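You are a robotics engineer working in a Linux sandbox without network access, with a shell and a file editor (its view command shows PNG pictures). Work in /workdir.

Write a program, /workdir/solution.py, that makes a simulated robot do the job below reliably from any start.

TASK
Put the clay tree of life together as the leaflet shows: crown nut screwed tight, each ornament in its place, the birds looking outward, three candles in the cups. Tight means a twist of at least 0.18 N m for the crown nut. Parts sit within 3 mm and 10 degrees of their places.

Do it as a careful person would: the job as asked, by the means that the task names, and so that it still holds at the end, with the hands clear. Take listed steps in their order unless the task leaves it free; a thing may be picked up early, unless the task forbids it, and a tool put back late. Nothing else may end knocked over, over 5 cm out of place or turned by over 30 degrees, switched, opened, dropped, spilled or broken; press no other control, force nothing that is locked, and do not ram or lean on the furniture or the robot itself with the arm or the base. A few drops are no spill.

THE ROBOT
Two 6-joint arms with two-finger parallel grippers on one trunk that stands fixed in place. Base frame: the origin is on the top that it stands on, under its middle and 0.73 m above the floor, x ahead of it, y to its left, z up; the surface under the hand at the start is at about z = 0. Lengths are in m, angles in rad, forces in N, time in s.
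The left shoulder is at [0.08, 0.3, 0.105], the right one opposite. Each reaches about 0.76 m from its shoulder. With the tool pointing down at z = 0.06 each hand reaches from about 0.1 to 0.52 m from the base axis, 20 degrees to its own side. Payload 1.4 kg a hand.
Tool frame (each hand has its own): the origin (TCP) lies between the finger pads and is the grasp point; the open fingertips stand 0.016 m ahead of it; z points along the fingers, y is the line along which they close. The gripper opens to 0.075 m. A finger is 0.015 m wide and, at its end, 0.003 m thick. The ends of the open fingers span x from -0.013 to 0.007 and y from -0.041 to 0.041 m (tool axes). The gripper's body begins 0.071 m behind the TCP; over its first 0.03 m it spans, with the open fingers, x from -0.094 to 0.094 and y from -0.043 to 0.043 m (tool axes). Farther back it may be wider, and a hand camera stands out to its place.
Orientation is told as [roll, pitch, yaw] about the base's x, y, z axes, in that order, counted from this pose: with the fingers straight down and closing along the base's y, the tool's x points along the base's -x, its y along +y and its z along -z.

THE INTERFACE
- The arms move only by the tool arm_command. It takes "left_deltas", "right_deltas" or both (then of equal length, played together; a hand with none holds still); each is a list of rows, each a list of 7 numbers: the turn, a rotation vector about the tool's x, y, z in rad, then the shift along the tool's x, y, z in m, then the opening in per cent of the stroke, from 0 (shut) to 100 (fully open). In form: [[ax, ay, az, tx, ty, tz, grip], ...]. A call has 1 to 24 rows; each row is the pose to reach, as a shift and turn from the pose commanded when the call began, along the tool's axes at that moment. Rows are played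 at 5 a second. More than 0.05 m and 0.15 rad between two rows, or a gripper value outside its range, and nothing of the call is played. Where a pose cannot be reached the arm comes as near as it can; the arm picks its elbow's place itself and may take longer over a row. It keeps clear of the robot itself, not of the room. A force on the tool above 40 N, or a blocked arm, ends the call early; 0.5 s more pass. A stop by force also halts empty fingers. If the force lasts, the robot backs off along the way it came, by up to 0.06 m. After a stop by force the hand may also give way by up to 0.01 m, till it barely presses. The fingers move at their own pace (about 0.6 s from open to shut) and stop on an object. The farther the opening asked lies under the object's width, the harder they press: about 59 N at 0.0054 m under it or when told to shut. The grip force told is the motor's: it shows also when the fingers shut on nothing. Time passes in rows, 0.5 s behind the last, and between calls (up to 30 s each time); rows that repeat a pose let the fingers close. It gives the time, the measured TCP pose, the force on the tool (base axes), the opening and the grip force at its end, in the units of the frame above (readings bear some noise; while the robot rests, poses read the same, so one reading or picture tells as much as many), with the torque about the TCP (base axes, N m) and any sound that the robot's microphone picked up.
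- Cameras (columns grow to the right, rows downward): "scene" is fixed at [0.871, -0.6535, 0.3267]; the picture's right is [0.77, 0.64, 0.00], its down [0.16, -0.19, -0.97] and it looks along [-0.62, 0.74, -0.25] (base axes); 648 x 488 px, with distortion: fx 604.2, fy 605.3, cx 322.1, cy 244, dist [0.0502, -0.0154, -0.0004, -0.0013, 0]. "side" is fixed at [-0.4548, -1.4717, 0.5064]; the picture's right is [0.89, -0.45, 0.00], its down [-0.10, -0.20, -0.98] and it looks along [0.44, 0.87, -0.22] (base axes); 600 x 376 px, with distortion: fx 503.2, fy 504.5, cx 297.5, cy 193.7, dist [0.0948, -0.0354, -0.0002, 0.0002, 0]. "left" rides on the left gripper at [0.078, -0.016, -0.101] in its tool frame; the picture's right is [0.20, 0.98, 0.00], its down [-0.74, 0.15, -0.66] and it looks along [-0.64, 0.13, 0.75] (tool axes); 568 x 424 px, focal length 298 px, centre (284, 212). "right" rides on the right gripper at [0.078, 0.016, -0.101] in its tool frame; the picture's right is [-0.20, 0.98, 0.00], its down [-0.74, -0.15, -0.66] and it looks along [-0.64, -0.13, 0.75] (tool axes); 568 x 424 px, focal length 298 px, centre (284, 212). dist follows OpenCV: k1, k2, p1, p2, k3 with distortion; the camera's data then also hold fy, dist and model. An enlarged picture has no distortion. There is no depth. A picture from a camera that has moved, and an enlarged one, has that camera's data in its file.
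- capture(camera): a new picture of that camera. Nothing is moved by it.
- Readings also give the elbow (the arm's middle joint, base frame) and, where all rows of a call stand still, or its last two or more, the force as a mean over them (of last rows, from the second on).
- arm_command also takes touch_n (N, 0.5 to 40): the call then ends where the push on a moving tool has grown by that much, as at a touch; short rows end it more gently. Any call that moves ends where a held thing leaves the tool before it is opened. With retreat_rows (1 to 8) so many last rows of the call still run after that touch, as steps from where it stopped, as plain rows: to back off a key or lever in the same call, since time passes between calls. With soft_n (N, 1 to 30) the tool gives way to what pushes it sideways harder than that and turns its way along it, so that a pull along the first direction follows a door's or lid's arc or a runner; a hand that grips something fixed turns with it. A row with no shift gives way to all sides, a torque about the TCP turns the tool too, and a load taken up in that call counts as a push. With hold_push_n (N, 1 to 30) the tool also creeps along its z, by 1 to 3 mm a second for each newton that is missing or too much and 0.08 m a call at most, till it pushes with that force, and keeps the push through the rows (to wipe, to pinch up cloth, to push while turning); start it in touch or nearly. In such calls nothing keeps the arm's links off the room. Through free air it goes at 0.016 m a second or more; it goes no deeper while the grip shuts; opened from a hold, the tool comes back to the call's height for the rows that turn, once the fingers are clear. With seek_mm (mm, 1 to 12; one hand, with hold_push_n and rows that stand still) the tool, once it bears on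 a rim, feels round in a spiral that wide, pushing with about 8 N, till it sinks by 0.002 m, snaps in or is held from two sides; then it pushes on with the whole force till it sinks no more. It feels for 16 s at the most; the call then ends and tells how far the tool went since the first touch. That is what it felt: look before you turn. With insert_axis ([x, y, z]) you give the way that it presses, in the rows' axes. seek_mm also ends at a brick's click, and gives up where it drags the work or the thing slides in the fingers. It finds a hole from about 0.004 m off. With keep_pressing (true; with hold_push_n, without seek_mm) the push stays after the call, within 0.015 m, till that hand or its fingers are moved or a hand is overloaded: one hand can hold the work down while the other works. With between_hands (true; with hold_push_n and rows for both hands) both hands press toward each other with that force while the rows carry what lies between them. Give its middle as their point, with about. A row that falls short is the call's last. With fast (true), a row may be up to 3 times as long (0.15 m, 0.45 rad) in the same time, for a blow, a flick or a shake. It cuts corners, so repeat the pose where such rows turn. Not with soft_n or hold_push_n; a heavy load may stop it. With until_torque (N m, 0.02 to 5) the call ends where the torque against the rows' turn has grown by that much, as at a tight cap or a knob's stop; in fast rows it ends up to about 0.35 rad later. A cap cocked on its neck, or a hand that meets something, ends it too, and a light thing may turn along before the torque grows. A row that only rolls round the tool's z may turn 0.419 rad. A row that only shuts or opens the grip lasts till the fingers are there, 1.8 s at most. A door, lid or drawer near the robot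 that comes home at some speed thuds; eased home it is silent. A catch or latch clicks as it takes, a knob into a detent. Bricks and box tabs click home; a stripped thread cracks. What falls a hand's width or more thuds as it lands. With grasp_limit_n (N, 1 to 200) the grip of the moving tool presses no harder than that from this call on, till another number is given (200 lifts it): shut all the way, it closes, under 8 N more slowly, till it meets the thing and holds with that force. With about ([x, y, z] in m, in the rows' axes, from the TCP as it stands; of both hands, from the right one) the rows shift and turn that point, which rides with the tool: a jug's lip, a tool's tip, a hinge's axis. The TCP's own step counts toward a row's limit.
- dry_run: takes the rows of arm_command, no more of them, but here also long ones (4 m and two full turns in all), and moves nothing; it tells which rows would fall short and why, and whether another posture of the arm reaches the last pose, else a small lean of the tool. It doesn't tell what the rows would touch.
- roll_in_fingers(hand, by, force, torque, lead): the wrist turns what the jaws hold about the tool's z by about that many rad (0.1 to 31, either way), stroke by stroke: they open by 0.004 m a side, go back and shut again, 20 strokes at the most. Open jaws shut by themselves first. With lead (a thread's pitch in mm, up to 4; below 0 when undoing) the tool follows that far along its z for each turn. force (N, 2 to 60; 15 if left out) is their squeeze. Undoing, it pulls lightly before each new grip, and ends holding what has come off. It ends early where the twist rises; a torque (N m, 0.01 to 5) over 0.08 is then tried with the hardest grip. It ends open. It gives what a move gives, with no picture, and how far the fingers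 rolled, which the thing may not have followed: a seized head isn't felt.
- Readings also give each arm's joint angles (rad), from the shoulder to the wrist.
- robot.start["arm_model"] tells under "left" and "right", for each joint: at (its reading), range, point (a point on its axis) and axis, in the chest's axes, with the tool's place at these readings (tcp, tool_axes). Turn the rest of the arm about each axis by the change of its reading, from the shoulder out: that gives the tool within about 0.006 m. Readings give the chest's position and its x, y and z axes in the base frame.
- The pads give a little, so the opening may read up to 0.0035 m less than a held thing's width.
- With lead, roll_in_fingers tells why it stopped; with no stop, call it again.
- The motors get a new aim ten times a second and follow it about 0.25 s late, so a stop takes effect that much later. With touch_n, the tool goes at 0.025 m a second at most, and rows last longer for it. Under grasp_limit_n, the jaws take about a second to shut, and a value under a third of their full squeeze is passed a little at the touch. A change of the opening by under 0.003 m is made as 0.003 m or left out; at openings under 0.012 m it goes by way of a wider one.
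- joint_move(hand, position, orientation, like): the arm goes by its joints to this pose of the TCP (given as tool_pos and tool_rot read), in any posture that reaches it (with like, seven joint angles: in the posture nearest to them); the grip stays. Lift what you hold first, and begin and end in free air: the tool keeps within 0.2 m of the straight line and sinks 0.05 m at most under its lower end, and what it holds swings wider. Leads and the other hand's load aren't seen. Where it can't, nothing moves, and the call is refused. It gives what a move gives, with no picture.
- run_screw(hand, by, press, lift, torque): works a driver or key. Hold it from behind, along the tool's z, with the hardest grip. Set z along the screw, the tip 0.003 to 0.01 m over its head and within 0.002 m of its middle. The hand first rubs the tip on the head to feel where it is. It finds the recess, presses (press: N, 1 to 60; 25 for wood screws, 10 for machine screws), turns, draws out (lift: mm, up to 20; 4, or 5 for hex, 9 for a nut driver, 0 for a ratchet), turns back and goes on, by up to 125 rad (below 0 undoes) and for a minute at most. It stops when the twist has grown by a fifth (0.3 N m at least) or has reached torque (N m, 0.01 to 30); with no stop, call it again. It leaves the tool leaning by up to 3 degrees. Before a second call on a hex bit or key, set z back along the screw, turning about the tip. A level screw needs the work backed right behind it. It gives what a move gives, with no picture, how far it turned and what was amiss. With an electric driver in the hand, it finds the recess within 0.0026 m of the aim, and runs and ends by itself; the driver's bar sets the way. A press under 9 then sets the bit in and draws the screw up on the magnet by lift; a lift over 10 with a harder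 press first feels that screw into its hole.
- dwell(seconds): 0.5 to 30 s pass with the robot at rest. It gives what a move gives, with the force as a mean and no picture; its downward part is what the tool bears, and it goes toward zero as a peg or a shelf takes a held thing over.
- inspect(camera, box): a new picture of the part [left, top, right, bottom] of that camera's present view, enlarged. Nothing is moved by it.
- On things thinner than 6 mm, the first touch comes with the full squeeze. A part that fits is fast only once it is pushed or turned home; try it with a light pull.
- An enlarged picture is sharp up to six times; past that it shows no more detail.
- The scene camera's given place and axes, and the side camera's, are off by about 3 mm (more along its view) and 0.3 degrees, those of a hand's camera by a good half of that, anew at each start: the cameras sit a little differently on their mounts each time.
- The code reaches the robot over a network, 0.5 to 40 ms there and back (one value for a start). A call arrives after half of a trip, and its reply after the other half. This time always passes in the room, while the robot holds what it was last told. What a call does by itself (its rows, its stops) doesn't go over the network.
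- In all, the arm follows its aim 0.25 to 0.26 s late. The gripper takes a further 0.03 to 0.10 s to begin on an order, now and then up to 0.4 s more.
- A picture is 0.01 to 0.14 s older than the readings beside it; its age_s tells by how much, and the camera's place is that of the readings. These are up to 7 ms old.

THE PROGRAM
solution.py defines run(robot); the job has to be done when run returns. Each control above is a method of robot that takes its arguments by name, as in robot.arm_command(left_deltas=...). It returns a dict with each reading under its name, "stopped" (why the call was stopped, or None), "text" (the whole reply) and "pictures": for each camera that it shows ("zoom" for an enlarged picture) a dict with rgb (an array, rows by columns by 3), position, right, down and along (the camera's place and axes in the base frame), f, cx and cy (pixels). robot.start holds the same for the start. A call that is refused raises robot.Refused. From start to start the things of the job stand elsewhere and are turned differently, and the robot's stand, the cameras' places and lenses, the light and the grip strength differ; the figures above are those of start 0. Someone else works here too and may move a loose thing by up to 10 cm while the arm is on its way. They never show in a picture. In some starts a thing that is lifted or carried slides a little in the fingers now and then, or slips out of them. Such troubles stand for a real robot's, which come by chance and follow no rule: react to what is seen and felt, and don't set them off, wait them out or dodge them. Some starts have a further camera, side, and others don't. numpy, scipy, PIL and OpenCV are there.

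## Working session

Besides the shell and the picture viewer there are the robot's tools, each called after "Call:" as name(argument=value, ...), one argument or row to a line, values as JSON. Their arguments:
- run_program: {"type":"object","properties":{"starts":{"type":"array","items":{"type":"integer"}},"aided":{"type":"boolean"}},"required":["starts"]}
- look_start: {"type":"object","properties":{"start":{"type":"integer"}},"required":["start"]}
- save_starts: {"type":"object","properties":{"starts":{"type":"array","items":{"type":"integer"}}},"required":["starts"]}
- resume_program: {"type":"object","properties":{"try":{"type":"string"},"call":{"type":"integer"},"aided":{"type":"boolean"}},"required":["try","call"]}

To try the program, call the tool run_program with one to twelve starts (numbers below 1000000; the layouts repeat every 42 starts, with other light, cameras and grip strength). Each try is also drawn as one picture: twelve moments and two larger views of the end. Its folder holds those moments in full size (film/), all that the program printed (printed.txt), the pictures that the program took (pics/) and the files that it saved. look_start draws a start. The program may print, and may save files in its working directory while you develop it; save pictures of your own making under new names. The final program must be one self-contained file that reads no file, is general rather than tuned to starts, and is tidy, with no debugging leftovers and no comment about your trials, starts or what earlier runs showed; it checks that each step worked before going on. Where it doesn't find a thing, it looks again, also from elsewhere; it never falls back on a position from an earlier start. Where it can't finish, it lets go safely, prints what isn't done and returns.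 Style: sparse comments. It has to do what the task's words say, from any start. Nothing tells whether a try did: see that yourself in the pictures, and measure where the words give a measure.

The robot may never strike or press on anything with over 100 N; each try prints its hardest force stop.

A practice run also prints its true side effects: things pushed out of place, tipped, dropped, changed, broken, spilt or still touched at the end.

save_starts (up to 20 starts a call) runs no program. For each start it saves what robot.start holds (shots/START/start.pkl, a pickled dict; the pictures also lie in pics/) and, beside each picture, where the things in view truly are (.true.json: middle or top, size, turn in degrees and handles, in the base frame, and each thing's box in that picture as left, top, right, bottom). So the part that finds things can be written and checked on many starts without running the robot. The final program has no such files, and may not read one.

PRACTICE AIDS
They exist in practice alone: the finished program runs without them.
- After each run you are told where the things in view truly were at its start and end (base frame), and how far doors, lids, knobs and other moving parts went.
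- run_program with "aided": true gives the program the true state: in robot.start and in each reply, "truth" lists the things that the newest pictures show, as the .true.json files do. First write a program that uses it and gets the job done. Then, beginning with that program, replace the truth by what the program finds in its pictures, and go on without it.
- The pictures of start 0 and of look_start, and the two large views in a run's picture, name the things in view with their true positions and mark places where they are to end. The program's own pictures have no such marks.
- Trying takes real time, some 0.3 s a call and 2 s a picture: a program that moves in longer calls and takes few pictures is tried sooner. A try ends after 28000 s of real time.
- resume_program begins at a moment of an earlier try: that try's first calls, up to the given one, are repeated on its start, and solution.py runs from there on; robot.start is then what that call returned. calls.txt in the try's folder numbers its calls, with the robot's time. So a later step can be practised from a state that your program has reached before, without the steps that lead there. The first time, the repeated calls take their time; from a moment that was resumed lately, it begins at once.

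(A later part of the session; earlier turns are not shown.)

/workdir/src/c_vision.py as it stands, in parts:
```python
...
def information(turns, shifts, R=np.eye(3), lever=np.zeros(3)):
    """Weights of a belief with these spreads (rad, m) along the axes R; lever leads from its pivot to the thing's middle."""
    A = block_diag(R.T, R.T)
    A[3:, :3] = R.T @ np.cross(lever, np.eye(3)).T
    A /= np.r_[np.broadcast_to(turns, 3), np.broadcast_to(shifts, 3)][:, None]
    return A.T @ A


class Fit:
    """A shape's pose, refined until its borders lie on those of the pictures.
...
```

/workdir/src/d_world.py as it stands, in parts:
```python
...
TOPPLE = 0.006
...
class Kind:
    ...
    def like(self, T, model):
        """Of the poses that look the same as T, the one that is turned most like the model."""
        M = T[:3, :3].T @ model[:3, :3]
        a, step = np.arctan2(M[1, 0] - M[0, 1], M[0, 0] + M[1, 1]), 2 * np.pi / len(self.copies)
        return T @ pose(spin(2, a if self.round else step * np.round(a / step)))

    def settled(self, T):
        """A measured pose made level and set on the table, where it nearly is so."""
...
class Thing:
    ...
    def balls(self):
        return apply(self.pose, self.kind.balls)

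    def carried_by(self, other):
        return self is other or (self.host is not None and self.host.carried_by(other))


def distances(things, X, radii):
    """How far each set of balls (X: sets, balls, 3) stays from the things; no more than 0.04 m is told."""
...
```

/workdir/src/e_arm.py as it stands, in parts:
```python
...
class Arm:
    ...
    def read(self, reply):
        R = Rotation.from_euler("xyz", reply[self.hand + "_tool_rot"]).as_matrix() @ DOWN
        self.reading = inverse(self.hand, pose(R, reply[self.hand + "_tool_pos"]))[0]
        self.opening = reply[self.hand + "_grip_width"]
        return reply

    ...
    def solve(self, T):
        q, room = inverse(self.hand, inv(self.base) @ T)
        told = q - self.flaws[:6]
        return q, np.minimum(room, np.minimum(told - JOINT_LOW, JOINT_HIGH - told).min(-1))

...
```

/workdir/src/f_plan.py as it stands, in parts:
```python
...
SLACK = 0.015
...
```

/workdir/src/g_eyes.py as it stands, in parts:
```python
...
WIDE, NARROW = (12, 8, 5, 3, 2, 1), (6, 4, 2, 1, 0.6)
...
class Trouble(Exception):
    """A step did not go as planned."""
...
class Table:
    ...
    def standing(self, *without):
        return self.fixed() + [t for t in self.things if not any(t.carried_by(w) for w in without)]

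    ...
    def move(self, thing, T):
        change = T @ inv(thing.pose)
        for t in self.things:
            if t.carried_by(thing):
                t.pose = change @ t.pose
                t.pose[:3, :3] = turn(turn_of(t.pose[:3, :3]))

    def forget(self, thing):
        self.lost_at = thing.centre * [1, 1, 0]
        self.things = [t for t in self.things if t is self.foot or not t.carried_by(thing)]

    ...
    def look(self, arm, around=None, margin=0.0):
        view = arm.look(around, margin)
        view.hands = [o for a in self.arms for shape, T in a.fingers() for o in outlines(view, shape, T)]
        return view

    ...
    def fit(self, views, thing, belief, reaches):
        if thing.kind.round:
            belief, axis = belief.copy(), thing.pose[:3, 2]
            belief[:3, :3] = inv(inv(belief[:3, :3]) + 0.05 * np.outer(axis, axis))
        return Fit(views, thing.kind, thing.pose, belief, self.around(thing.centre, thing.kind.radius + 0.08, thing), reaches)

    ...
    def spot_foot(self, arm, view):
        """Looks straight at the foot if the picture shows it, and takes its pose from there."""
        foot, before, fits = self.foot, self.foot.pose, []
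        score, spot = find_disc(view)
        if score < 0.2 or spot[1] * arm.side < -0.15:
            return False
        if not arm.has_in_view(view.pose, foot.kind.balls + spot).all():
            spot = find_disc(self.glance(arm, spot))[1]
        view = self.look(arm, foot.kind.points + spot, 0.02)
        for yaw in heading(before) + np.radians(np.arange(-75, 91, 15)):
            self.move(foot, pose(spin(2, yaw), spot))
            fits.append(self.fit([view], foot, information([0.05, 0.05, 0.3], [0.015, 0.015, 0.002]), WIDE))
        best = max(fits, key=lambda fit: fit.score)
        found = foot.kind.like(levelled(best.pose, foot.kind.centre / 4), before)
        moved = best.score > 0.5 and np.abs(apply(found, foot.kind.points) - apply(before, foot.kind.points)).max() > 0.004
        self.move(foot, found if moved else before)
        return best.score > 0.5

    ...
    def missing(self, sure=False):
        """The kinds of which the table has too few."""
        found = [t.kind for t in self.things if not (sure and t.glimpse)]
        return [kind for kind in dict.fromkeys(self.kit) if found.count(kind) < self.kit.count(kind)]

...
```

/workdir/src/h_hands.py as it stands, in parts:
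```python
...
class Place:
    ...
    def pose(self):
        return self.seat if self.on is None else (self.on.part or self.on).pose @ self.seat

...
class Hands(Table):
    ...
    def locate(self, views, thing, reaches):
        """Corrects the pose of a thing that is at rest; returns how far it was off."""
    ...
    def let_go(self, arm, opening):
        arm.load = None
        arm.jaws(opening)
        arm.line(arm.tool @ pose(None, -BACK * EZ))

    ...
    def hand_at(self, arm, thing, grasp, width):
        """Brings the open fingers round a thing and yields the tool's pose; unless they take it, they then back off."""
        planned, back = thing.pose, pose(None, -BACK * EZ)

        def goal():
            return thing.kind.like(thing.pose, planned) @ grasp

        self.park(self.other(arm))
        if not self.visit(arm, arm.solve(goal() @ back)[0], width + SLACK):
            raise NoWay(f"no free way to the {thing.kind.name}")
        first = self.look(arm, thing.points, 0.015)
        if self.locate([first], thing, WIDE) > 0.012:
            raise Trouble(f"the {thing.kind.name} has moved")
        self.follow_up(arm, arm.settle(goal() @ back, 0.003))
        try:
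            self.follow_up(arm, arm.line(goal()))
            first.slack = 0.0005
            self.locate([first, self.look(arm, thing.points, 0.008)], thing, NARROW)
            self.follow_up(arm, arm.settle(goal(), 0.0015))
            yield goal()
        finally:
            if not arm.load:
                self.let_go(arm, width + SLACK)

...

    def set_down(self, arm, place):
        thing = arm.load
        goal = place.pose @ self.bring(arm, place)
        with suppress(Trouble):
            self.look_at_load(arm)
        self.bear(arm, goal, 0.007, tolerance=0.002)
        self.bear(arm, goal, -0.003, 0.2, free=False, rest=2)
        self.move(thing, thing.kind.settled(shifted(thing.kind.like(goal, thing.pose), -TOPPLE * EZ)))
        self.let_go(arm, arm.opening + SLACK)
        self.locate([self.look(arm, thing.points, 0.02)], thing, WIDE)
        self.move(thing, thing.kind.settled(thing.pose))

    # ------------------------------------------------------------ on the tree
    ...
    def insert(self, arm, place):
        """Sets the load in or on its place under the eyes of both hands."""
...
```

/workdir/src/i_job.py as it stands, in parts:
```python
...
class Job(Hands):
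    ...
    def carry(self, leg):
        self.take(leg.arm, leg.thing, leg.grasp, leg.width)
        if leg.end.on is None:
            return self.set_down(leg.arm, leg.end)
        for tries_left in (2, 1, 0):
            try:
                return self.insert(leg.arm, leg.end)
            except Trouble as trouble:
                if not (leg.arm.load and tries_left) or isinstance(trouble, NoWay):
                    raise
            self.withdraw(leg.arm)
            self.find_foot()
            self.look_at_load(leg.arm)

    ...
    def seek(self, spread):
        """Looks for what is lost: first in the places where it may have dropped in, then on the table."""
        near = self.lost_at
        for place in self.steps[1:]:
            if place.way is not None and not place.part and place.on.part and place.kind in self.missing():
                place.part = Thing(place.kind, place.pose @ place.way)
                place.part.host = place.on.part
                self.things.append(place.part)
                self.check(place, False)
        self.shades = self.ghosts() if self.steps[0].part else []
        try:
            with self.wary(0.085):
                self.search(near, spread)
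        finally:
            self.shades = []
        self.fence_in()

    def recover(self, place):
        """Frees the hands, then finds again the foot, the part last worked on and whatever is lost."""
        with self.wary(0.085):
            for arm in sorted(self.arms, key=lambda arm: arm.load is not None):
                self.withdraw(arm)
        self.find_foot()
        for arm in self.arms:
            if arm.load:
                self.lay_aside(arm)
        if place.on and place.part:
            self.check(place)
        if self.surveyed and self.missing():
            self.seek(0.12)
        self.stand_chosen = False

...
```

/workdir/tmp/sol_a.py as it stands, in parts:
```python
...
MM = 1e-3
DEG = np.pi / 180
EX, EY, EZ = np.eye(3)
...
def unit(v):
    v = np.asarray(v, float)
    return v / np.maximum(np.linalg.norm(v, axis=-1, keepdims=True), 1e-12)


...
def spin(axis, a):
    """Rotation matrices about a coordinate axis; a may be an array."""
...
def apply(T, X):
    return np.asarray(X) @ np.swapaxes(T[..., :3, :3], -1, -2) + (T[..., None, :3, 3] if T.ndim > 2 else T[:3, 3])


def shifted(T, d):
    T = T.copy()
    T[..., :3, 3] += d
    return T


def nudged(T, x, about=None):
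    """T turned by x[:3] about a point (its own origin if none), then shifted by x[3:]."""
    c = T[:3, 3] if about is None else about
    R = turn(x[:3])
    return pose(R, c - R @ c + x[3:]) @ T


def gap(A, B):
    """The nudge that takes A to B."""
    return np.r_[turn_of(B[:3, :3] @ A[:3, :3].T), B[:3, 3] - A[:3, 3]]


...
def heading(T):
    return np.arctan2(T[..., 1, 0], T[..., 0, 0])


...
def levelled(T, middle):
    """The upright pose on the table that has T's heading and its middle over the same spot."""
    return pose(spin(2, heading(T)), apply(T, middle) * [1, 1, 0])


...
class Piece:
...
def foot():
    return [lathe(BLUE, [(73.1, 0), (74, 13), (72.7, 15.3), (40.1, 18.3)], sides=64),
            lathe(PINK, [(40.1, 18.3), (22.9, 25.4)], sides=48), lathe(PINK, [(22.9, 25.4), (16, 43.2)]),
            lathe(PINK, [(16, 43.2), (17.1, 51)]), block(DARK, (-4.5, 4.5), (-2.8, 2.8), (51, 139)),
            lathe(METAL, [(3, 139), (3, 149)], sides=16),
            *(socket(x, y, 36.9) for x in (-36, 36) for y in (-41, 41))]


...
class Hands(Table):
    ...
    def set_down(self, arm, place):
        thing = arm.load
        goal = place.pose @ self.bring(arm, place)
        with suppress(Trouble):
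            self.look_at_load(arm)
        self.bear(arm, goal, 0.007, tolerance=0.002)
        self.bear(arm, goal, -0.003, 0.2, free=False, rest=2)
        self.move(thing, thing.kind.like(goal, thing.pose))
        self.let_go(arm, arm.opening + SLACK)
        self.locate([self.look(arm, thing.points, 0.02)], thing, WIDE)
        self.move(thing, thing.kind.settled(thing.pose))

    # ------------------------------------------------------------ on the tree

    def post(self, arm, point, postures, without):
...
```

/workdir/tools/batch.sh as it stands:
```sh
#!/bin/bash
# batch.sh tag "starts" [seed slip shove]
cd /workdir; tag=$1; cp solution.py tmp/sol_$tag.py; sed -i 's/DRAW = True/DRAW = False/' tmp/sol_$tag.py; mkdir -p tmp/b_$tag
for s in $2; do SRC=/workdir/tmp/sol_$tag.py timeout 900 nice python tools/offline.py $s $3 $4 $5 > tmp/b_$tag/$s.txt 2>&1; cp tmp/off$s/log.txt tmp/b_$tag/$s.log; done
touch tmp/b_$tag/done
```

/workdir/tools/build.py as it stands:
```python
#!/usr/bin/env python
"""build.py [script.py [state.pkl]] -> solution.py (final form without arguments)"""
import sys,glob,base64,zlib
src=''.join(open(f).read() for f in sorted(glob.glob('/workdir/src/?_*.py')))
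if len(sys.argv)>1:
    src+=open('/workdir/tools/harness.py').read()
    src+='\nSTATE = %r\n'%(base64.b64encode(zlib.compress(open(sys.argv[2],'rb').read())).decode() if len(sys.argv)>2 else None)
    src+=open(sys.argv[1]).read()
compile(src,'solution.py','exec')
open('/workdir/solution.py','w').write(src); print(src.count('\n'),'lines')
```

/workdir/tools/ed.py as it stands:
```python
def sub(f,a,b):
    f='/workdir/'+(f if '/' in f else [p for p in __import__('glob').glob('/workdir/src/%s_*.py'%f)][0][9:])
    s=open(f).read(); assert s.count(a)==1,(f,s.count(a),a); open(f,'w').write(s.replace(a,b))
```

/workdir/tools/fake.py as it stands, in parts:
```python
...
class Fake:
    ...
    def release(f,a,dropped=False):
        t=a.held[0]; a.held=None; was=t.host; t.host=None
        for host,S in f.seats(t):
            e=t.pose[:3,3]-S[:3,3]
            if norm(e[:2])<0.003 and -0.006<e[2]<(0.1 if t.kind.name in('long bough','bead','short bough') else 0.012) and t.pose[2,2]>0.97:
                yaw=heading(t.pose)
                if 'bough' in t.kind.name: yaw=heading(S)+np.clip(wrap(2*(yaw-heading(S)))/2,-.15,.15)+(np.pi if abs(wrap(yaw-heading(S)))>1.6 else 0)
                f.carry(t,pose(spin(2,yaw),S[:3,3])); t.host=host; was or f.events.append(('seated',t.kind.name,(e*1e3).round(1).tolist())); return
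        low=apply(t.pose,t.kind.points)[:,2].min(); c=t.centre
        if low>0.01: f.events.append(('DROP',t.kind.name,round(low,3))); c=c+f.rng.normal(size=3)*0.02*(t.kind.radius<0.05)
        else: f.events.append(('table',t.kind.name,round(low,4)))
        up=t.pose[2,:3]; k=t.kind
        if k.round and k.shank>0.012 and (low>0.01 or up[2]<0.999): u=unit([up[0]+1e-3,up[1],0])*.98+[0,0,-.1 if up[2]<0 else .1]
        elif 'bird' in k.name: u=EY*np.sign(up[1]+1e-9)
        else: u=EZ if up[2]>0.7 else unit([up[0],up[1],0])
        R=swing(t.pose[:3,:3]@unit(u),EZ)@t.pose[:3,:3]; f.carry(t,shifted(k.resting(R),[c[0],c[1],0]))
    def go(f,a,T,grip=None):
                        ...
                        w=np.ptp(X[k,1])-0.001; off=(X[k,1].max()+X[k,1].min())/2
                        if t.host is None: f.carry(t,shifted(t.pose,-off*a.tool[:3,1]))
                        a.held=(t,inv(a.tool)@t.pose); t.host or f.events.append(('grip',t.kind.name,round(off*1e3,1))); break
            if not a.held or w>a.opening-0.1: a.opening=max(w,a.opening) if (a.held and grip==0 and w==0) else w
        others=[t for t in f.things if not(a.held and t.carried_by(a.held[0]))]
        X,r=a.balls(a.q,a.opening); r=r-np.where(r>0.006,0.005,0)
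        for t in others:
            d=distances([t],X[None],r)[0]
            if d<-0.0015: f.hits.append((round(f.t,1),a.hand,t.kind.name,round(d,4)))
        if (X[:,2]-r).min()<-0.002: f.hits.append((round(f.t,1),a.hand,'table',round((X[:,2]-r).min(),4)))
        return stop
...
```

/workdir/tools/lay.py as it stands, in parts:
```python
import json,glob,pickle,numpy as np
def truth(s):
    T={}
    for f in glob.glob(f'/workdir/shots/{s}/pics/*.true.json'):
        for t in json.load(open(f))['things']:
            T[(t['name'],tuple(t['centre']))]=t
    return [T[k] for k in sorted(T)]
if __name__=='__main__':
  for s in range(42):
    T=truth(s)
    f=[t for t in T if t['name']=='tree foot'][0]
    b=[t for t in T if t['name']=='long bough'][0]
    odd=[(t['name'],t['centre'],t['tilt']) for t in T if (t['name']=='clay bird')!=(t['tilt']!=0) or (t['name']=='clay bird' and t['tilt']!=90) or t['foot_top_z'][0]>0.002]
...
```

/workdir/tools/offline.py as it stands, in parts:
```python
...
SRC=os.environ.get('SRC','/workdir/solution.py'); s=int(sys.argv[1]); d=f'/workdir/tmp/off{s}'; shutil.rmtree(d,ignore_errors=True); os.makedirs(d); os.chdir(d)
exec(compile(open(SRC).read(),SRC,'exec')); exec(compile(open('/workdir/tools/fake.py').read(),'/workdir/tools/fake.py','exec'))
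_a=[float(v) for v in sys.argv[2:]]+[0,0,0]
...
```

```bash
cd /workdir && grep -v EVENTS tmp/off14/log.txt | cut -c1-220 | tail -120
```

```text
FILL pink flower [call 475 t 656 real 99]
  carry pink flower [ 197.6 -262.4   16. ] tilt 93 right cost 6.35 w 29.500000000000004 in part 60 on table 33 -> free spot [ 191.8 -209.5    1.6] [call 475 t 656 real 104]
       locate pink flower 1 0.72 deg [-7.8  2.1 -0.1] mm [ 0.6 -0.  -1.2] d211 c478
       locate pink flower 2 0.93 deg [-0.7  0.2  0.1] mm [ 0.1 -0.  -0. ] d212 c481
    pinch 29.5 -> 29.0 0
    bear 25.0 off [-0.4  0.4  0.1] tilt 0.1 F [0, 0, 0] w 29.0
       fit_load pink flower 1 0.65 deg [-0.8  0.2  0.2] mm [ 0.3 -0.2  0.2] d213 c484
    set_down [call 484 t 670 real 104]
       fit_load pink flower 1 0.65 deg [ 0. -0. -0.] mm [-0.   0.2  0.2] d214 c486
    bear 7.0 off [ 0.1 -0.3 -0.2] tilt 0.1 F [0, 0, 0] w 29.0
    bear -3.0 off [ 0.2 -0.2 -0.1] tilt 0.1 F [0, 0, 0] w 29.0
       locate pink flower 1 0.5 deg [-3.7  2.   2.3] mm [-0.1 -0.6  2.8] d215 c491
FILL pink flower [call 491 t 678 real 104]
  carry pink flower [ 189.2 -225.    10.7] tilt 59 right cost 3.03 w 29.500000000000004 in part 40 on table 19 -> pink flower [304.4 139.3  69. ] [call 491 t 678 real 104]
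       locate pink flower 1 0.28 deg [ 9.2 -2.8 -2.9] mm [-0.3 -1.1  0.4] d216 c493
  !! TROUBLE Trouble the pink flower is not where it was ['carry', 'take', '__enter__', 'hand_at', 'locate'] [call 493 t 680 real 105]
RECOVER pink flower [call 493 t 680 real 105]
    find_foot [call 497 t 690 real 105]
      disc 0.67 [304.  48.   0.]
      disc 0.71 [304.  56.   0.]
       spot_foot foot 1 0.51 deg [ 0.1 -0.9 12.3] mm [-5.2 -7.   0.3] d217 c502
       spot_foot foot 1 0.56 deg [-0.2  0.6  6.7] mm [-3.4 -6.4  0.2] d218 c502
       spot_foot foot 1 0.6 deg [-0.3 -0.3 -0.8] mm [-4.5 -6.4  0.1] d219 c502
       spot_foot foot 1 0.55 deg [-0.2  0.  -4. ] mm [-4.1 -6.5  0.2] d220 c502
       spot_foot foot 1 0.61 deg [-0.1 -0.1  9.1] mm [-4.2 -6.7 -0.1] d221 c502
       spot_foot foot 1 0.72 deg [ 0.  -0.1 -6. ] mm [-4.2 -6.8 -0.2] d222 c502
       spot_foot foot 1 0.58 deg [  0.    0.1 -11.8] mm [-4.  -6.8  0.1] d223 c502
       spot_foot foot 1 0.54 deg [-0.1 -0.8  4.2] mm [-5.1 -6.6  0.1] d224 c502
       spot_foot foot 1 0.6 deg [-0.2 -0.4 -1.3] mm [-4.6 -6.4  0.3] d225 c502
       spot_foot foot 1 0.53 deg [ 0.3 -0.9 -6.1] mm [-5.2 -7.   0.3] d226 c502
       spot_foot foot 1 0.51 deg [ 0.5 -0.8 12.1] mm [-5.  -7.4  0.4] d227 c502
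       spot_foot foot 1 0.57 deg [ 0.2 -0.7 -2.6] mm [-5.  -6.9  0.5] d228 c502
    search [call 502 t 695 real 106]
      229 rec1 pink flower 0.91 [ 188.7 -224.6   15.8] tilt 84 low 1.1
      230 rec2 pink flower 0.92 [ 188.8 -224.8   15.3] tilt 84 low 0.6
   searched: missing [] unsure [] [call 508 t 702 real 107]
FILL pink flower [call 508 t 702 real 107]
  carry pink flower [ 188.8 -224.8   16. ] tilt 93 right cost 5.53 w 29.500000000000004 in part 60 on table 33 -> free spot [ 171.1 -286.7    1.6] [call 508 t 702 real 111]
       locate pink flower 1 0.72 deg [-8.2  1.4 -0. ] mm [ 0.7 -0.1 -1.1] d231 c511
       locate pink flower 2 0.93 deg [-0.5  0.1  0.1] mm [ 0.1  0.  -0. ] d232 c514
    pinch 29.5 -> 29.0 0
    bear 25.0 off [0.2 0.1 0.3] tilt 0.1 F [0, 0, 0] w 29.0
       fit_load pink flower 1 0.63 deg [-0.5  0.1  0.1] mm [ 0.2 -0.1 -0.2] d233 c517
    set_down [call 517 t 716 real 111]
       fit_load pink flower 1 0.63 deg [ 0. -0. -0.] mm [0.  0.2 0.3] d234 c519
    bear 7.0 off [ 0.1 -0.1 -0.1] tilt 0.1 F [0, 0, 0] w 29.0
    bear -3.0 off [-0.1 -0.4 -0.1] tilt 0.0 F [0, 0, 0] w 29.0
       locate pink flower 1 0.46 deg [-3.4  0.4  2. ] mm [-0.3 -0.6  3.2] d235 c524
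FILL pink flower [call 524 t 724 real 112]
  carry pink flower [ 174.5 -302.    10.7] tilt 59 right cost 3.19 w 29.500000000000004 in part 40 on table 19 -> pink flower [313.7 138.2  69. ] [call 524 t 724 real 112]
       locate pink flower 1 0.27 deg [ 9.6  1.4 -2.4] mm [ 0.7 -0.9  2.7] d236 c526
  !! TROUBLE Trouble the pink flower is not where it was ['carry', 'take', '__enter__', 'hand_at', 'locate'] [call 526 t 726 real 112]
RECOVER pink flower [call 526 t 726 real 112]
    find_foot [call 530 t 736 real 112]
      disc 0.7 [296.  48.   0.]
      disc 0.68 [296.  48.   0.]
       spot_foot foot 1 0.53 deg [ 1.1 -0.2 -4.6] mm [ 3.5  0.2 -0.3] d237 c535
       spot_foot foot 1 0.56 deg [0.1 0.  5.9] mm [ 3.9  1.3 -0.5] d238 c535
       spot_foot foot 1 0.62 deg [0.  0.  1.4] mm [ 3.8  1.4 -0.4] d239 c535
       spot_foot foot 1 0.6 deg [ 0.1 -0.1  0.8] mm [3.5 1.4 0.4] d240 c535
       spot_foot foot 1 0.58 deg [-0.  -0.  -8.9] mm [3.6 1.4 0.3] d241 c535
       spot_foot foot 1 0.72 deg [0.  0.  6.1] mm [ 3.8  1.4 -0.2] d242 c535
       spot_foot foot 1 0.69 deg [ 0.  0. -9.] mm [ 3.8  1.4 -0. ] d243 c535
       spot_foot foot 1 0.58 deg [-0.  0. -3.] mm [ 3.8  1.5 -0.1] d244 c535
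       spot_foot foot 1 0.55 deg [ 0.1  0.  -5.6] mm [3.6 1.3 0.3] d245 c535
       spot_foot foot 1 0.58 deg [ 0.  -0.   6.2] mm [3.6 1.4 0.2] d246 c535
       spot_foot foot 1 0.58 deg [ 0.  -0.  -6.8] mm [3.7 1.4 0.1] d247 c535
       spot_foot foot 1 0.57 deg [-0.4  0.  -1.3] mm [ 3.8  1.9 -0.2] d248 c535
    search [call 535 t 741 real 113]
      249 rec1 pink flower 0.90 [ 173.8 -300.9   15.9] tilt 84 low 1.2
      250 rec2 pink flower 0.91 [ 174.  -301.2   15.5] tilt 84 low 0.8
   searched: missing [] unsure [] [call 542 t 751 real 114]
FILL pink flower [call 542 t 751 real 114]
  carry pink flower [ 174.  -301.2   16. ] tilt 93 right cost 7.13 w 29.500000000000004 in part 75 on table 18 -> free spot [ 205.2 -313.3    1.6] [call 542 t 751 real 121]
       locate pink flower 1 0.67 deg [-8.1 -2.1 -0.1] mm [ 0.7 -0.6 -0.4] d251 c545
       locate pink flower 2 0.93 deg [-0.3 -0.1  0. ] mm [ 0.  -0.2 -0.8] d252 c548
    pinch 29.5 -> 29.0 0
    bear 25.0 off [0.1 0.1 0.1] tilt 0.0 F [0, 0, 0] w 29.0
       fit_load pink flower 1 0.57 deg [-0.6 -0.2  0. ] mm [0.3 0.1 0.3] d253 c551
    set_down [call 551 t 765 real 122]
       fit_load pink flower 1 0.58 deg [-0.1  0.   0. ] mm [0.  0.1 0.1] d254 c553
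    bear 7.0 off [ 0.2 -0.1  0. ] tilt 0.1 F [0, 0, 0] w 29.0
    bear -3.0 off [-0.1  0.1 -0.1] tilt 0.1 F [0, 0, 0] w 29.0
       locate pink flower 1 0.45 deg [6.  1.1 1.6] mm [-0.6 -1.3  1.1] d255 c558
FILL pink flower [call 558 t 772 real 122]
  carry pink flower [ 205.  -329.7   10.7] tilt 59 right cost 2.77 w 29.500000000000004 in part 40 on table 19 -> pink flower [304.2 139.3  69. ] [call 558 t 772 real 122]
       locate pink flower 1 0.29 deg [ 5.  -0.2 -0.8] mm [ 0.4 -0.2  0.3] d256 c560
  !! TROUBLE Trouble the pink flower is not where it was ['carry', 'take', '__enter__', 'hand_at', 'locate'] [call 560 t 774 real 122]
RECOVER pink flower [call 560 t 774 real 122]
    find_foot [call 564 t 784 real 122]
      disc 0.67 [304.  56.   0.]
      disc 0.66 [304.  48.   0.]
       spot_foot foot 1 0.56 deg [ 0.   0.1 -7.6] mm [-3.8  1.  -0.6] d257 c569
       spot_foot foot 1 0.54 deg [ 0.1  0.  -1.8] mm [-4.1  1.2 -0. ] d258 c569
       spot_foot foot 1 0.57 deg [0.  0.1 3.5] mm [-4.   1.2 -0.3] d259 c569
       spot_foot foot 1 0.5 deg [-0.1  0.1  1.3] mm [-3.9  1.4 -0.6] d260 c569
       spot_foot foot 1 0.7 deg [ 0.1  0.  14.8] mm [-4.1  1.3  0. ] d261 c569
       spot_foot foot 1 0.78 deg [ 0.   0.1 -0. ] mm [-4.1  1.2 -0. ] d262 c569
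       spot_foot foot 1 0.59 deg [-0.  -0.   0.9] mm [-4.1  1.3 -0. ] d263 c569
       spot_foot foot 1 0.51 deg [ -0.1   0.2 -10.6] mm [-3.9  1.4 -0.3] d264 c569
       spot_foot foot 1 0.5 deg [ 0.   0.  22.4] mm [-4.   1.2 -0.3] d265 c569
       spot_foot foot 1 0.56 deg [0.  0.1 7.5] mm [-3.8  1.1 -0.6] d266 c569
    search [call 569 t 789 real 123]
      267 rec1 pink flower 0.91 [ 204.9 -328.3   15.7] tilt 84 low 1.0
      268 rec2 pink flower 0.91 [ 204.9 -328.8   14.9] tilt 84 low 0.2
   searched: missing [] unsure [] [call 575 t 796 real 124]
FILL pink flower [call 575 t 796 real 124]
  carry pink flower [ 204.9 -328.8   16. ] tilt 93 right cost 6.94 w 22.0 in part 80 on table 13 -> free spot [ 194.  -223.8    1.6] [call 575 t 796 real 132]
       locate pink flower 1 0.58 deg [-5.  -0.2  1.4] mm [ 1.   0.4 -1.9] d269 c578
       locate pink flower 2 0.94 deg [-3.7 -0.3 -1.5] mm [-0.3 -0.3  0.9] d270 c581
    pinch 22.0 -> 21.1 0
    bear 25.0 off [0.1 0.2 0.2] tilt 0.0 F [0, 0, 0] w 21.1
       fit_load pink flower 1 0.63 deg [-0.2 -0.   0. ] mm [ 0.  0. -0.] d271 c585
    set_down [call 585 t 809 real 132]
       fit_load pink flower 1 0.63 deg [ 0. -0. -0.] mm [-0.  0. -0.] d272 c587
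    bear 7.0 off [ 0.1  0.1 -0.1] tilt 0.1 F [0, 0, 0] w 21.1
    bear -3.0 off [ 0.  -0.2 -0. ] tilt 0.1 F [0, 0, 0] w 21.1
       locate pink flower 1 0.2 deg [4.  0.2 0.9] mm [ 0.2 -3.3  0.9] d273 c592
ABORT the pink flower is not where it was
  !! TROUBLE Trouble the pink flower is not where it was ['fill', 'carry', 'set_down', 'locate'] [call 592 t 817 real 133]
```

```bash
cd /workdir && cat > /tmp/e1.py <<'EOF'
import sys; sys.path.insert(0,'tools')
from ed import sub
sub('h','''        self.move(thing, thing.kind.settled(shifted(thing.kind.like(goal, thing.pose), -TOPPLE * EZ)))
        self.let_go(arm, arm.opening + SLACK)
        self.locate([self.look(arm, thing.points, 0.02)], thing, WIDE)
        self.move(thing, thing.kind.settled(thing.pose))
''','''        self.move(thing, thing.kind.like(goal, thing.pose))
        self.let_go(arm, arm.opening + SLACK)
        if thing.kind.pinned or goal[2, 2] < 0.99:
            return self.forget(thing)
        self.locate([self.look(arm, thing.points, 0.02)], thing, WIDE)
        self.move(thing, thing.kind.settled(thing.pose))
''')
sub('h','''    def set_down(self, arm, place):
''','''    def set_down(self, arm, place):
        """Puts the load on the table. One that may topple or roll has to be found anew."""
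''')
sub('h','''        if self.locate([first], thing, WIDE) > 0.012:
            raise Trouble(f"the {thing.kind.name} has moved")
''','''        off = self.locate([first], thing, WIDE)
        q, room = arm.solve(goal())
        if off > 0.012 or room < -0.03 or distances(self.standing(thing), *arm.balls(q[None], width + SLACK))[0] < -0.003:
            raise Trouble(f"the {thing.kind.name} has moved")
''')
sub('i','''        if leg.end.on is None:
            return self.set_down(leg.arm, leg.end)
''','''        if leg.end.on is None:
            self.set_down(leg.arm, leg.end)
            return self.seek(0.06)
''')
sub('i','''        near = self.lost_at
        for place in self.steps[1:]:''','''        if not self.missing():
            return
        near = self.lost_at
        for place in self.steps[1:]:''')
sub('i','''        if self.surveyed and self.missing():
            self.seek(0.12)''','''        if self.surveyed:
            self.seek(0.12)''')
sub('g','''        view = self.look(arm, foot.kind.points + spot, 0.02)
        for yaw in heading(before) + np.radians(np.arange(-75, 91, 15)):
            self.move(foot, pose(spin(2, yaw), spot))
            fits.append(self.fit([view], foot, information([0.05, 0.05, 0.3], [0.015, 0.015, 0.002]), WIDE))
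        best = max(fits, key=lambda fit: fit.score)
        found = foot.kind.like(levelled(best.pose, foot.kind.centre / 4), before)
''','''        view, tree = self.look(arm, foot.kind.points + spot, 0.02), copy.copy(foot.kind)
        tree.shape = [Piece(p.colour, apply(inv(before) @ t.pose, p.points) / MM)
                      for t in self.things if t.carried_by(foot) for p in t.kind.shape]
        belief = information([0.05, 0.05, 0.3], [0.015, 0.015, 0.002])
        fits = [Fit([view], tree, pose(spin(2, yaw), spot), belief, [], WIDE) for yaw in heading(before) + np.arange(-75, 91, 15) * DEG]
        self.move(foot, max(fits, key=lambda fit: fit.score).pose)
        best = self.fit([view], foot, information([0.05, 0.05, 0.01], 0.002), NARROW[2:])
        found = foot.kind.like(levelled(best.pose, foot.kind.centre / 4), before)
''')
sub('g','''        foot, before, fits = self.foot, self.foot.pose, []
''','''        foot, before = self.foot, self.foot.pose
''')
sub('g','''"""Looks straight at the foot if the picture shows it, and takes its pose from there."""''','''"""Looks straight at the foot if the picture shows it, and takes its pose from it and the parts on it."""''')
s=open('tools/fake.py').read()
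old="        if k.round and k.shank>0.012 and (low>0.01 or up[2]<0.999): u=unit([up[0]+1e-3,up[1],0])*.98+[0,0,-.1 if up[2]<0 else .1]\n"
new="        if k.round and k.shank>0.012 and (low>0.01 or up[2]<0.999):\n            cz=min([r[2,2] for r in k.rests[1:]],key=lambda z:abs(np.arccos(np.clip(z,-1,1))-np.arccos(np.clip(up[2],-1,1)))); u=unit([up[0]+1e-3,up[1],0])*np.sqrt(max(1-cz*cz,0))+[0,0,cz]\n"
assert old in s
open('tools/fake.py','w').write(s.replace(old,new))
EOF
python /tmp/e1.py && python tools/build.py tmp/empty.py && (python tools/offline.py 14 | grep -v EVENTS & python tools/offline.py 33 | grep -v EVENTS; wait)
```

```text
2497 lines
The tree of life is put together.
[call 817 t 1052 real 105] pics 371
HITS 0 []
start 14 sim 1052 calls 447 pics 374 real 104
RESULT 14 OK [] True
back right cactus: the cactus has moved
The tree of life is put together.
[call 766 t 982 real 117] pics 338
HITS 6 [(342.2, 'left', 'pin rack', np.float64(-0.004)), (342.4, 'left', 'pin rack', np.float64(-0.008)), (342.6, 'left', 'pin rack', np.float64(-0.01)), (342.8, 'left', 'pin rack', np.float64(-0.01)), (343.5, 'left', 'pin rack', np.float64(-0.01)), (344.2, 'left', 'pin rack', np.float64(-0.002))]
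start 33 sim 982 calls 429 pics 341 real 116
RESULT 33 OK [] True
```

```bash
cd /workdir && grep -n "board\|carry\|TROUBLE" tmp/off33/log.txt | cut -c1-200 | head -40; grep -n -A25 "FILL back right cactus" tmp/off33/log.txt | cut -c1-200 | head -120
```

```text
39:   board [150. 211. 260.] 0.54 [536. -18.   0.] -0.2
40:   board [ 60. 115.  20.] 0.83 [295. 268.   0.] -0.2
41:   board [30. 85. 20.] 0.4 [ 309. -256.    0.] 0.0
79:   board [150. 211. 260.] 0.8 [537. -22.   0.] -0.2
80:   board [ 60. 115.  20.] 0.75 [296. 268.   0.] 0.0
81:   board [30. 85. 20.] 0.68 [ 312. -258.    0.] 0.5
85:  carry foot [326.7  37.   74.5] tilt 0 left cost 0.68 w 5.6 in part 20 on table 20 -> foot [276.   0.  -0.] [call 104 t 127 real 24]
113:  carry pomegranate [462.5 -50.9  22. ] tilt 0 right cost 1.15 w 28.0 in part 10 on table 10 -> front left pomegranate [234.8  36.1  21.6] [call 141 t 200 real 27]
141:  carry pomegranate [135.8 290.1  13.1] tilt 68 left cost 7.14 w 30.0 in part 66 on table 24 -> free spot [ 153.2 -168.9    4.9] [call 166 t 227 real 37]
156:  carry pomegranate [ 170.3 -157.3   13.1] tilt 68 right cost 1.59 w 28.0 in part 50 on table 18 -> front right pomegranate [234.8 -35.9  21.6] [call 187 t 257 real 38]
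184:  carry cactus [392.6 180.1  27.1] tilt 0 left cost 1.23 w 24.5 in part 10 on table 10 -> back left cactus [316.8  36.1  21.6] [call 212 t 286 real 40]
212:  carry cactus [446.4 210.5  16.6] tilt 106 left cost 12.58 w 42.0 in part 97 on table 17 -> free spot [175.7 -75.9  13.3] [call 236 t 311 real 48]
214:  !! TROUBLE Trouble the cactus has moved ['fill', 'carry', 'take', '__enter__', 'hand_at'] [call 239 t 319 real 48]
221:  carry cactus [445.2 210.6  13.9] tilt 109 left cost 11.88 w 26.000000000000004 in part 80 on table 30 -> free spot [ 143.2 -202.7   13.3] [call 248 t 334 real 55]
236:  carry cactus [ 142.5 -175.6   12.8] tilt 91 right cost 2.75 w 24.5 in part 60 on table 31 -> back right cactus [316.8 -35.9  21.6] [call 269 t 360 real 57]
264:  carry long bough [472.8 314.1  31.4] tilt 0 left cost 2.04 w 7.0 in part 30 on table 30 -> long bough [275.8   0.1  50.5] [call 293 t 388 real 60]
293:  carry pink flower [124.6  84.2  17.7] tilt 0 right cost 0.87 w 29.500000000000004 in part 20 on table 20 -> pink flower [275.8  90.1  69. ] [call 320 t 421 real 62]
300:  !! TROUBLE NoWay no free way for the arm ['insert', 'post', '<genexpr>', 'visit', 'travel'] [call 329 t 434 real 65]
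322:  carry orange flower [418.7 377.9  17.7] tilt 180 left cost 10.57 w 30.0 in part 165 on table 15 -> free spot [ 163.1 -301.8   28.3] [call 344 t 445 real 78]
337:  carry orange flower [ 155.  -316.5   16. ] tilt 93 right cost 5.01 w 29.500000000000004 in part 75 on table 23 -> orange flower [275.8 -89.9  69. ] [call 365 t 474 real 82]
365:  carry bead [193.5  78.2  18. ] tilt 0 left cost 1.23 w 34.0 in part 30 on table 30 -> bead [275.8   0.1  76.3] [call 390 t 507 real 85]
394:  carry short bough [ 447.5 -153.9   20.8] tilt 0 right cost 1.59 w 33.2 in part 20 on table 20 -> short bough [275.8   0.1 112.2] [call 415 t 533 real 87]
423:  carry crown nut [ 224.8 -381.1   17. ] tilt 0 right cost 0.94 w 30.0 in part 20 on table 20 -> crown nut [275.8   0.1 144. ] [call 441 t 562 real 89]
681:  carry teal bird [162.6   3.1   7.2] tilt 90 left cost 3.53 w 8.6 in part 83 on table 10 -> teal bird [299.8  46.5 138.7] [call 627 t 820 real 104]
718:  carry yellow bird [182.6 373.2   7.2] tilt 90 left cost 3.52 w 8.6 in part 90 on table 0 -> yellow bird [252.  -45.8 138.7] [call 662 t 864 real 107]
746:  carry candle [339.6 -89.   34. ] tilt 0 right cost 0.97 w 18.000000000000004 in part 30 on table 30 -> top candle [275.9   0.5 156.2] [call 687 t 891 real 110]
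774:  carry candle [ 417.7 -309.1   34. ] tilt 0 right cost 1.28 w 18.000000000000004 in part 30 on table 30 -> left candle [338.  120.2  88.5] [call 711 t 915 real 111]
802:  carry candle [ 389.5 -384.9   34. ] tilt 0 right cost 1.11 w 18.000000000000004 in part 20 on table 20 -> right candle [ 213.8 -119.5   88.5] [call 735 t 941 real 113]
211:FILL back right cactus [call 236 t 311 real 42]
212-  carry cactus [446.4 210.5  16.6] tilt 106 left cost 12.58 w 42.0 in part 97 on table 17 -> free spot [175.7 -75.9  13.3] [call 236 t 311 real 48]
213-       locate cactus 1 0.41 deg [-1.3 -3.   0.4] mm [-1.2  0.1 -2.7] d101 c239
214-  !! TROUBLE Trouble the cactus has moved ['fill', 'carry', 'take', '__enter__', 'hand_at'] [call 239 t 319 real 48]
215-RECOVER back right cactus [call 239 t 319 real 48]
216-    find_foot [call 243 t 329 real 48]
217-      disc 0.81 [280.   0.   0.]
218-      disc 0.83 [272.   0.   0.]
219-       spot_foot foot 1 0.88 deg [ 0.  -0.  -0.1] mm [-0. -0. -0.] d102 c248
220:FILL back right cactus [call 248 t 334 real 50]
221-  carry cactus [445.2 210.6  13.9] tilt 109 left cost 11.88 w 26.000000000000004 in part 80 on table 30 -> free spot [ 143.2 -202.7   13.3] [call 248 t 334 real 55]
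222-       locate cactus 1 0.69 deg [-2.2 -9.1 -3.1] mm [-4.8  0.9  8.6] d103 c250
223-       locate cactus 2 0.92 deg [-3.6 -8.2 -0. ] mm [ 3.1 -1.4 -1.7] d104 c253
224-    pinch 26.0 -> 25.6 0
225-    bear 60.0 off [ 0.1 -0.  -0. ] tilt 0.0 F [0, 0, 0] w 25.6
226-       fit_load cactus 1 0.85 deg [-0. -0.  0.] mm [ 0.  -0.  -0.1] d105 c257
227-    set_down [call 257 t 346 real 55]
228-       fit_load cactus 1 0.85 deg [-0. -0.  0.] mm [-0.  -0.  -0.1] d106 c259
229-    bear 7.0 off [ 0.4  0.3 -0.1] tilt 0.1 F [0, 0, 0] w 25.6
230-    bear -3.0 off [-0.2  0.  -0.7] tilt 0.1 F [0, 0, 0] w 25.6
231-    search [call 263 t 355 real 56]
232-      107 rec1 cactus 0.92 [ 142.4 -175.5   12.8] tilt 91 low 0.1
233-      108 rec2 cactus 0.94 [ 142.5 -175.6   13. ] tilt 91 low 0.2
234-   searched: missing [] unsure [] [call 269 t 360 real 57]
235:FILL back right cactus [call 269 t 360 real 57]
236-  carry cactus [ 142.5 -175.6   12.8] tilt 91 right cost 2.75 w 24.5 in part 60 on table 31 -> back right cactus [316.8 -35.9  21.6] [call 269 t 360 real 57]
237-       locate cactus 1 0.91 deg [ 0.2  0.  -0. ] mm [-0.  -0.4  0.1] d109 c272
238-       locate cactus 2 0.89 deg [-0.2 -0.   0. ] mm [-0.  -0.1 -0. ] d110 c274
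239-    pinch 24.5 -> 24.0 0
240-    bear 25.0 off [ 0.1  0.  -0. ] tilt 0.0 F [0, 0, 0] w 24.0
241-       fit_load cactus 1 0.91 deg [-0.7 -0.  -0.1] mm [-0.1 -0.1  0.2] d111 c277
242-    insert [call 277 t 373 real 57]
243-    post 2 [-88.5 231.5  47.2] own [ -83.9 -105.1   27.3] [call 279 t 381 real 58]
244-       follow_host foot 2 0.89 deg [ 0.  0. -0.] mm [-0.  -0.1  0.1]  c281
245-       anchored foot 1 0.85 deg [ 0. -0. -0.] mm [-0.1  0.1  0. ]  c281
246-       anchored foot 1 0.88 deg [-0.  0.  0.] mm [ 0.2 -0.   0.1]  c281
247-       fit_load cactus 2 0.84 deg [ 0.1 -0.2 -0. ] mm [ 0.3  0.1 -0.1] d112 c281
248-    bear 18.8 off [-0.1 -0.  -0.1] tilt 0.1 F [0, 0, 0] w 24.0
249-       anchored foot 1 0.86 deg [-0.  0. -0.] mm [-0.1 -0.   0.1]  c284
250-       anchored foot 1 0.89 deg [0. 0. 0.] mm [0.2 0.  0.1]  c284
251-       fit_load cactus 2 0.87 deg [ 0.2 -0.1 -0. ] mm [0.  0.2 0. ] d114 c284
252-    bear 17.3 off [0.  0.2 0.3] tilt 0.1 F [0, 0, 0] w 24.0
253-    descend [call 285 t 383 real 59]
254-    bear 10.3 off [ 0.3 -0.2 -0.1] tilt 0.1 F [0, 0, 0] w 24.0
255-       anchored foot 1 0.87 deg [ 0. -0.  0.] mm [-0.2 -0.1  0.1]  c288
256-       anchored foot 1 0.89 deg [0.  0.1 0. ] mm [ 0.2 -0.1  0.1]  c288
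257-       fit_load cactus 2 0.87 deg [ 0.  -0.1  0. ] mm [-0.  -0.1 -0.1] d116 c288
258-    bear -1.0 off [ 0.3 -0.2 -0.4] tilt 0.1 F [0, 0, 0] w 24.0
259-       follow_host foot 2 0.89 deg [ 0.  0. -0.] mm [ 0.  -0.1  0. ]  c293
260-       anchored foot 1 0.87 deg [ 0. -0.  0.] mm [-0.1  0.   0.1]  c293
```

```bash
cd /workdir && sed -i "s/if d<-0.0015: f.hits.append((round(f.t,1),a.hand,t.kind.name,round(d,4)))/if d<-0.0015: i=int(np.argmin(t.kind.field(apply(inv(t.pose),X))-r)); f.hits.append((round(f.t,1),a.hand,t.kind.name,float(round(d,4)),i,(X[i]*1e3).round().tolist(),(t.centre*1e3).round().tolist()))/" tools/fake.py && python tools/offline.py 33 | grep -v EVENTS; cat tools/lay.py; python - <<'EOF'
import sys; sys.path.insert(0,'tools')
from lay import truth
for t in truth(33): print(t['name'], [round(v*1e3) for v in t['centre']], t['tilt'], t['yaw'])
EOF
```

```text
back right cactus: the cactus has moved
The tree of life is put together.
[call 766 t 982 real 113] pics 338
HITS 6 [(342.2, 'left', 'pin rack', -0.004, 16, [306.0, 271.0, 35.0], [300.0, 265.0, 10.0]), (342.4, 'left', 'pin rack', -0.008, 16, [306.0, 271.0, 31.0], [300.0, 265.0, 10.0]), (342.6, 'left', 'pin rack', -0.01, 16, [306.0, 271.0, 29.0], [300.0, 265.0, 10.0]), (342.8, 'left', 'pin rack', -0.01, 16, [306.0, 271.0, 29.0], [300.0, 265.0, 10.0]), (343.5, 'left', 'pin rack', -0.01, 16, [306.0, 271.0, 29.0], [300.0, 265.0, 10.0]), (344.2, 'left', 'pin rack', -0.002, 16, [306.0, 271.0, 38.0], [300.0, 265.0, 10.0])]
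start 33 sim 982 calls 429 pics 341 real 112
RESULT 33 OK [] True
import json,glob,pickle,numpy as np
def truth(s):
    T={}
    for f in glob.glob(f'/workdir/shots/{s}/pics/*.true.json'):
        for t in json.load(open(f))['things']:
            T[(t['name'],tuple(t['centre']))]=t
    return [T[k] for k in sorted(T)]
if __name__=='__main__':
  for s in range(42):
    T=truth(s)
    f=[t for t in T if t['name']=='tree foot'][0]
    b=[t for t in T if t['name']=='long bough'][0]
    odd=[(t['name'],t['centre'],t['tilt']) for t in T if (t['name']=='clay bird')!=(t['tilt']!=0) or (t['name']=='clay bird' and t['tilt']!=90) or t['foot_top_z'][0]>0.002]
    print(s,'foot',f['centre'][:2],f['yaw'],'LB',b['centre'][:2],b['yaw'],odd, set(tuple(t['size']) for t in T if t['name'] in('tree foot','long bough')))
clay bird [165, -2, 7] 90 -1.0
clay bird [185, 368, 7] 90 -85.0
clay cactus [395, 175, 26] 0 -56.0
clay cactus [446, 205, 21] 128 -114.0
clay flower [127, 79, 16] 0 -57.0
clay flower [421, 373, 16] 180 100.0
clay pomegranate [138, 285, 12] 68 -168.0
clay pomegranate [465, -56, 20] 0 -148.0
crown nut [227, -386, 17] 0 86.0
long bough [475, 309, 31] 0 -98.0
purple candle [342, -94, 34] 0 -17.0
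purple candle [392, -390, 34] 0 171.0
purple candle [420, -314, 34] 0 109.0
short bough [450, -159, 21] 0 128.0
tree foot [329, 32, 75] 0 179.0
trunk bead [196, 73, 18] 0 -64.0
```

```bash
cd /workdir && cat > /tmp/e2.py <<'EOF'
import sys; sys.path.insert(0,'tools')
from ed import sub
sub('h','''        def goal():
            return thing.kind.like(thing.pose, planned) @ grasp
''','''        def goal():
            x = gap(planned @ grasp, thing.kind.like(thing.pose, planned) @ grasp)
            return nudged(planned @ grasp, np.r_[x[:2].clip(-0.04, 0.04), x[2:]])
''')
EOF
python /tmp/e2.py && python tools/build.py tmp/empty.py && nohup tools/batch.sh c "$(seq -s ' ' 0 41)" > /dev/null 2>&1 &
sleep 3
```

```text
2498 lines
```

Call:
run_program(
  starts=[75],
)

```text
start 75: the program ran to its end; ended at 1482 s after 1011 calls; force stops 1, the hardest at 58 N; side effects: none; picture: runs/027_start75/film.png
truly, at the start (base frame, m): tree foot middle [0.329, 0.032, 0.075], turned 179.0 degrees; long bough middle [0.475, 0.309, 0.031], turned -98.0 degrees; trunk bead middle [0.196, 0.073, 0.018], turned -64.0 degrees; short bough middle [0.45, -0.159, 0.021], turned 128.0 degrees; clay cactus middle [0.395, 0.175, 0.026], turned -56.0 degrees; clay pomegranate middle [0.138, 0.285, 0.012], turned -168.0 degrees; clay flower middle [0.421, 0.373, 0.016], turned 100.0 degrees; clay bird middle [0.165, -0.002, 0.007], turned -1.0 degrees; clay bird middle [0.185, 0.368, 0.007], turned -85.0 degrees; clay flower middle [0.127, 0.079, 0.016], turned -57.0 degrees; clay cactus middle [0.446, 0.205, 0.021], turned -114.0 degrees; clay pomegranate middle [0.465, -0.056, 0.02], turned -148.0 degrees; purple candle middle [0.392, -0.39, 0.034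], turned 171.0 degrees; purple candle middle [0.42, -0.314, 0.034], turned 109.0 degrees; purple candle middle [0.342, -0.094, 0.034], turned -17.0 degrees; crown nut middle [0.227, -0.386, 0.017], turned 86.0 degrees
truly, at the end (base frame, m): tree foot middle [0.283, 0.016, 0.075], turned -123.0 degrees; long bough middle [0.283, 0.016, 0.081], turned 56.0 degrees; trunk bead middle [0.283, 0.017, 0.094], turned -130.0 degrees; short bough middle [0.283, 0.016, 0.133], turned -124.0 degrees; clay cactus middle [0.337, 0.024, 0.047], turned -33.0 degrees; clay pomegranate middle [0.229, 0.009, 0.041], turned 166.0 degrees; clay flower middle [0.232, -0.058, 0.085], turned 132.0 degrees; clay bird middle [0.311, 0.056, 0.163], turned 57.0 degrees; clay bird middle [0.256, -0.025, 0.163], turned -123.0 degrees; clay flower middle [0.333, 0.09, 0.085], turned -110.0 degrees; clay cactus middle [0.298, -0.037, 0.047], turned 88.0 degrees; clay pomegranate middle [0.268, 0.069, 0.041], turned -152.0 degrees; purple candle middle [0.359, 0.128, 0.122], turned 150.0 degrees; purple candle middle [0.207, -0.096, 0.122], turned 167.0 degrees; purple candle middle [0.283, 0.015, 0.19], turned -13.0 degrees; crown nut middle [0.283, 0.016, 0.155], turned 141.0 degrees
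back right cactus: the cactus does not show in the fingers
back right cactus: the cactus is not where it was
yellow bird: the arm was stopped
The tree of life is put together.
[call 1011 t 1482 real 2221] pics 403
```

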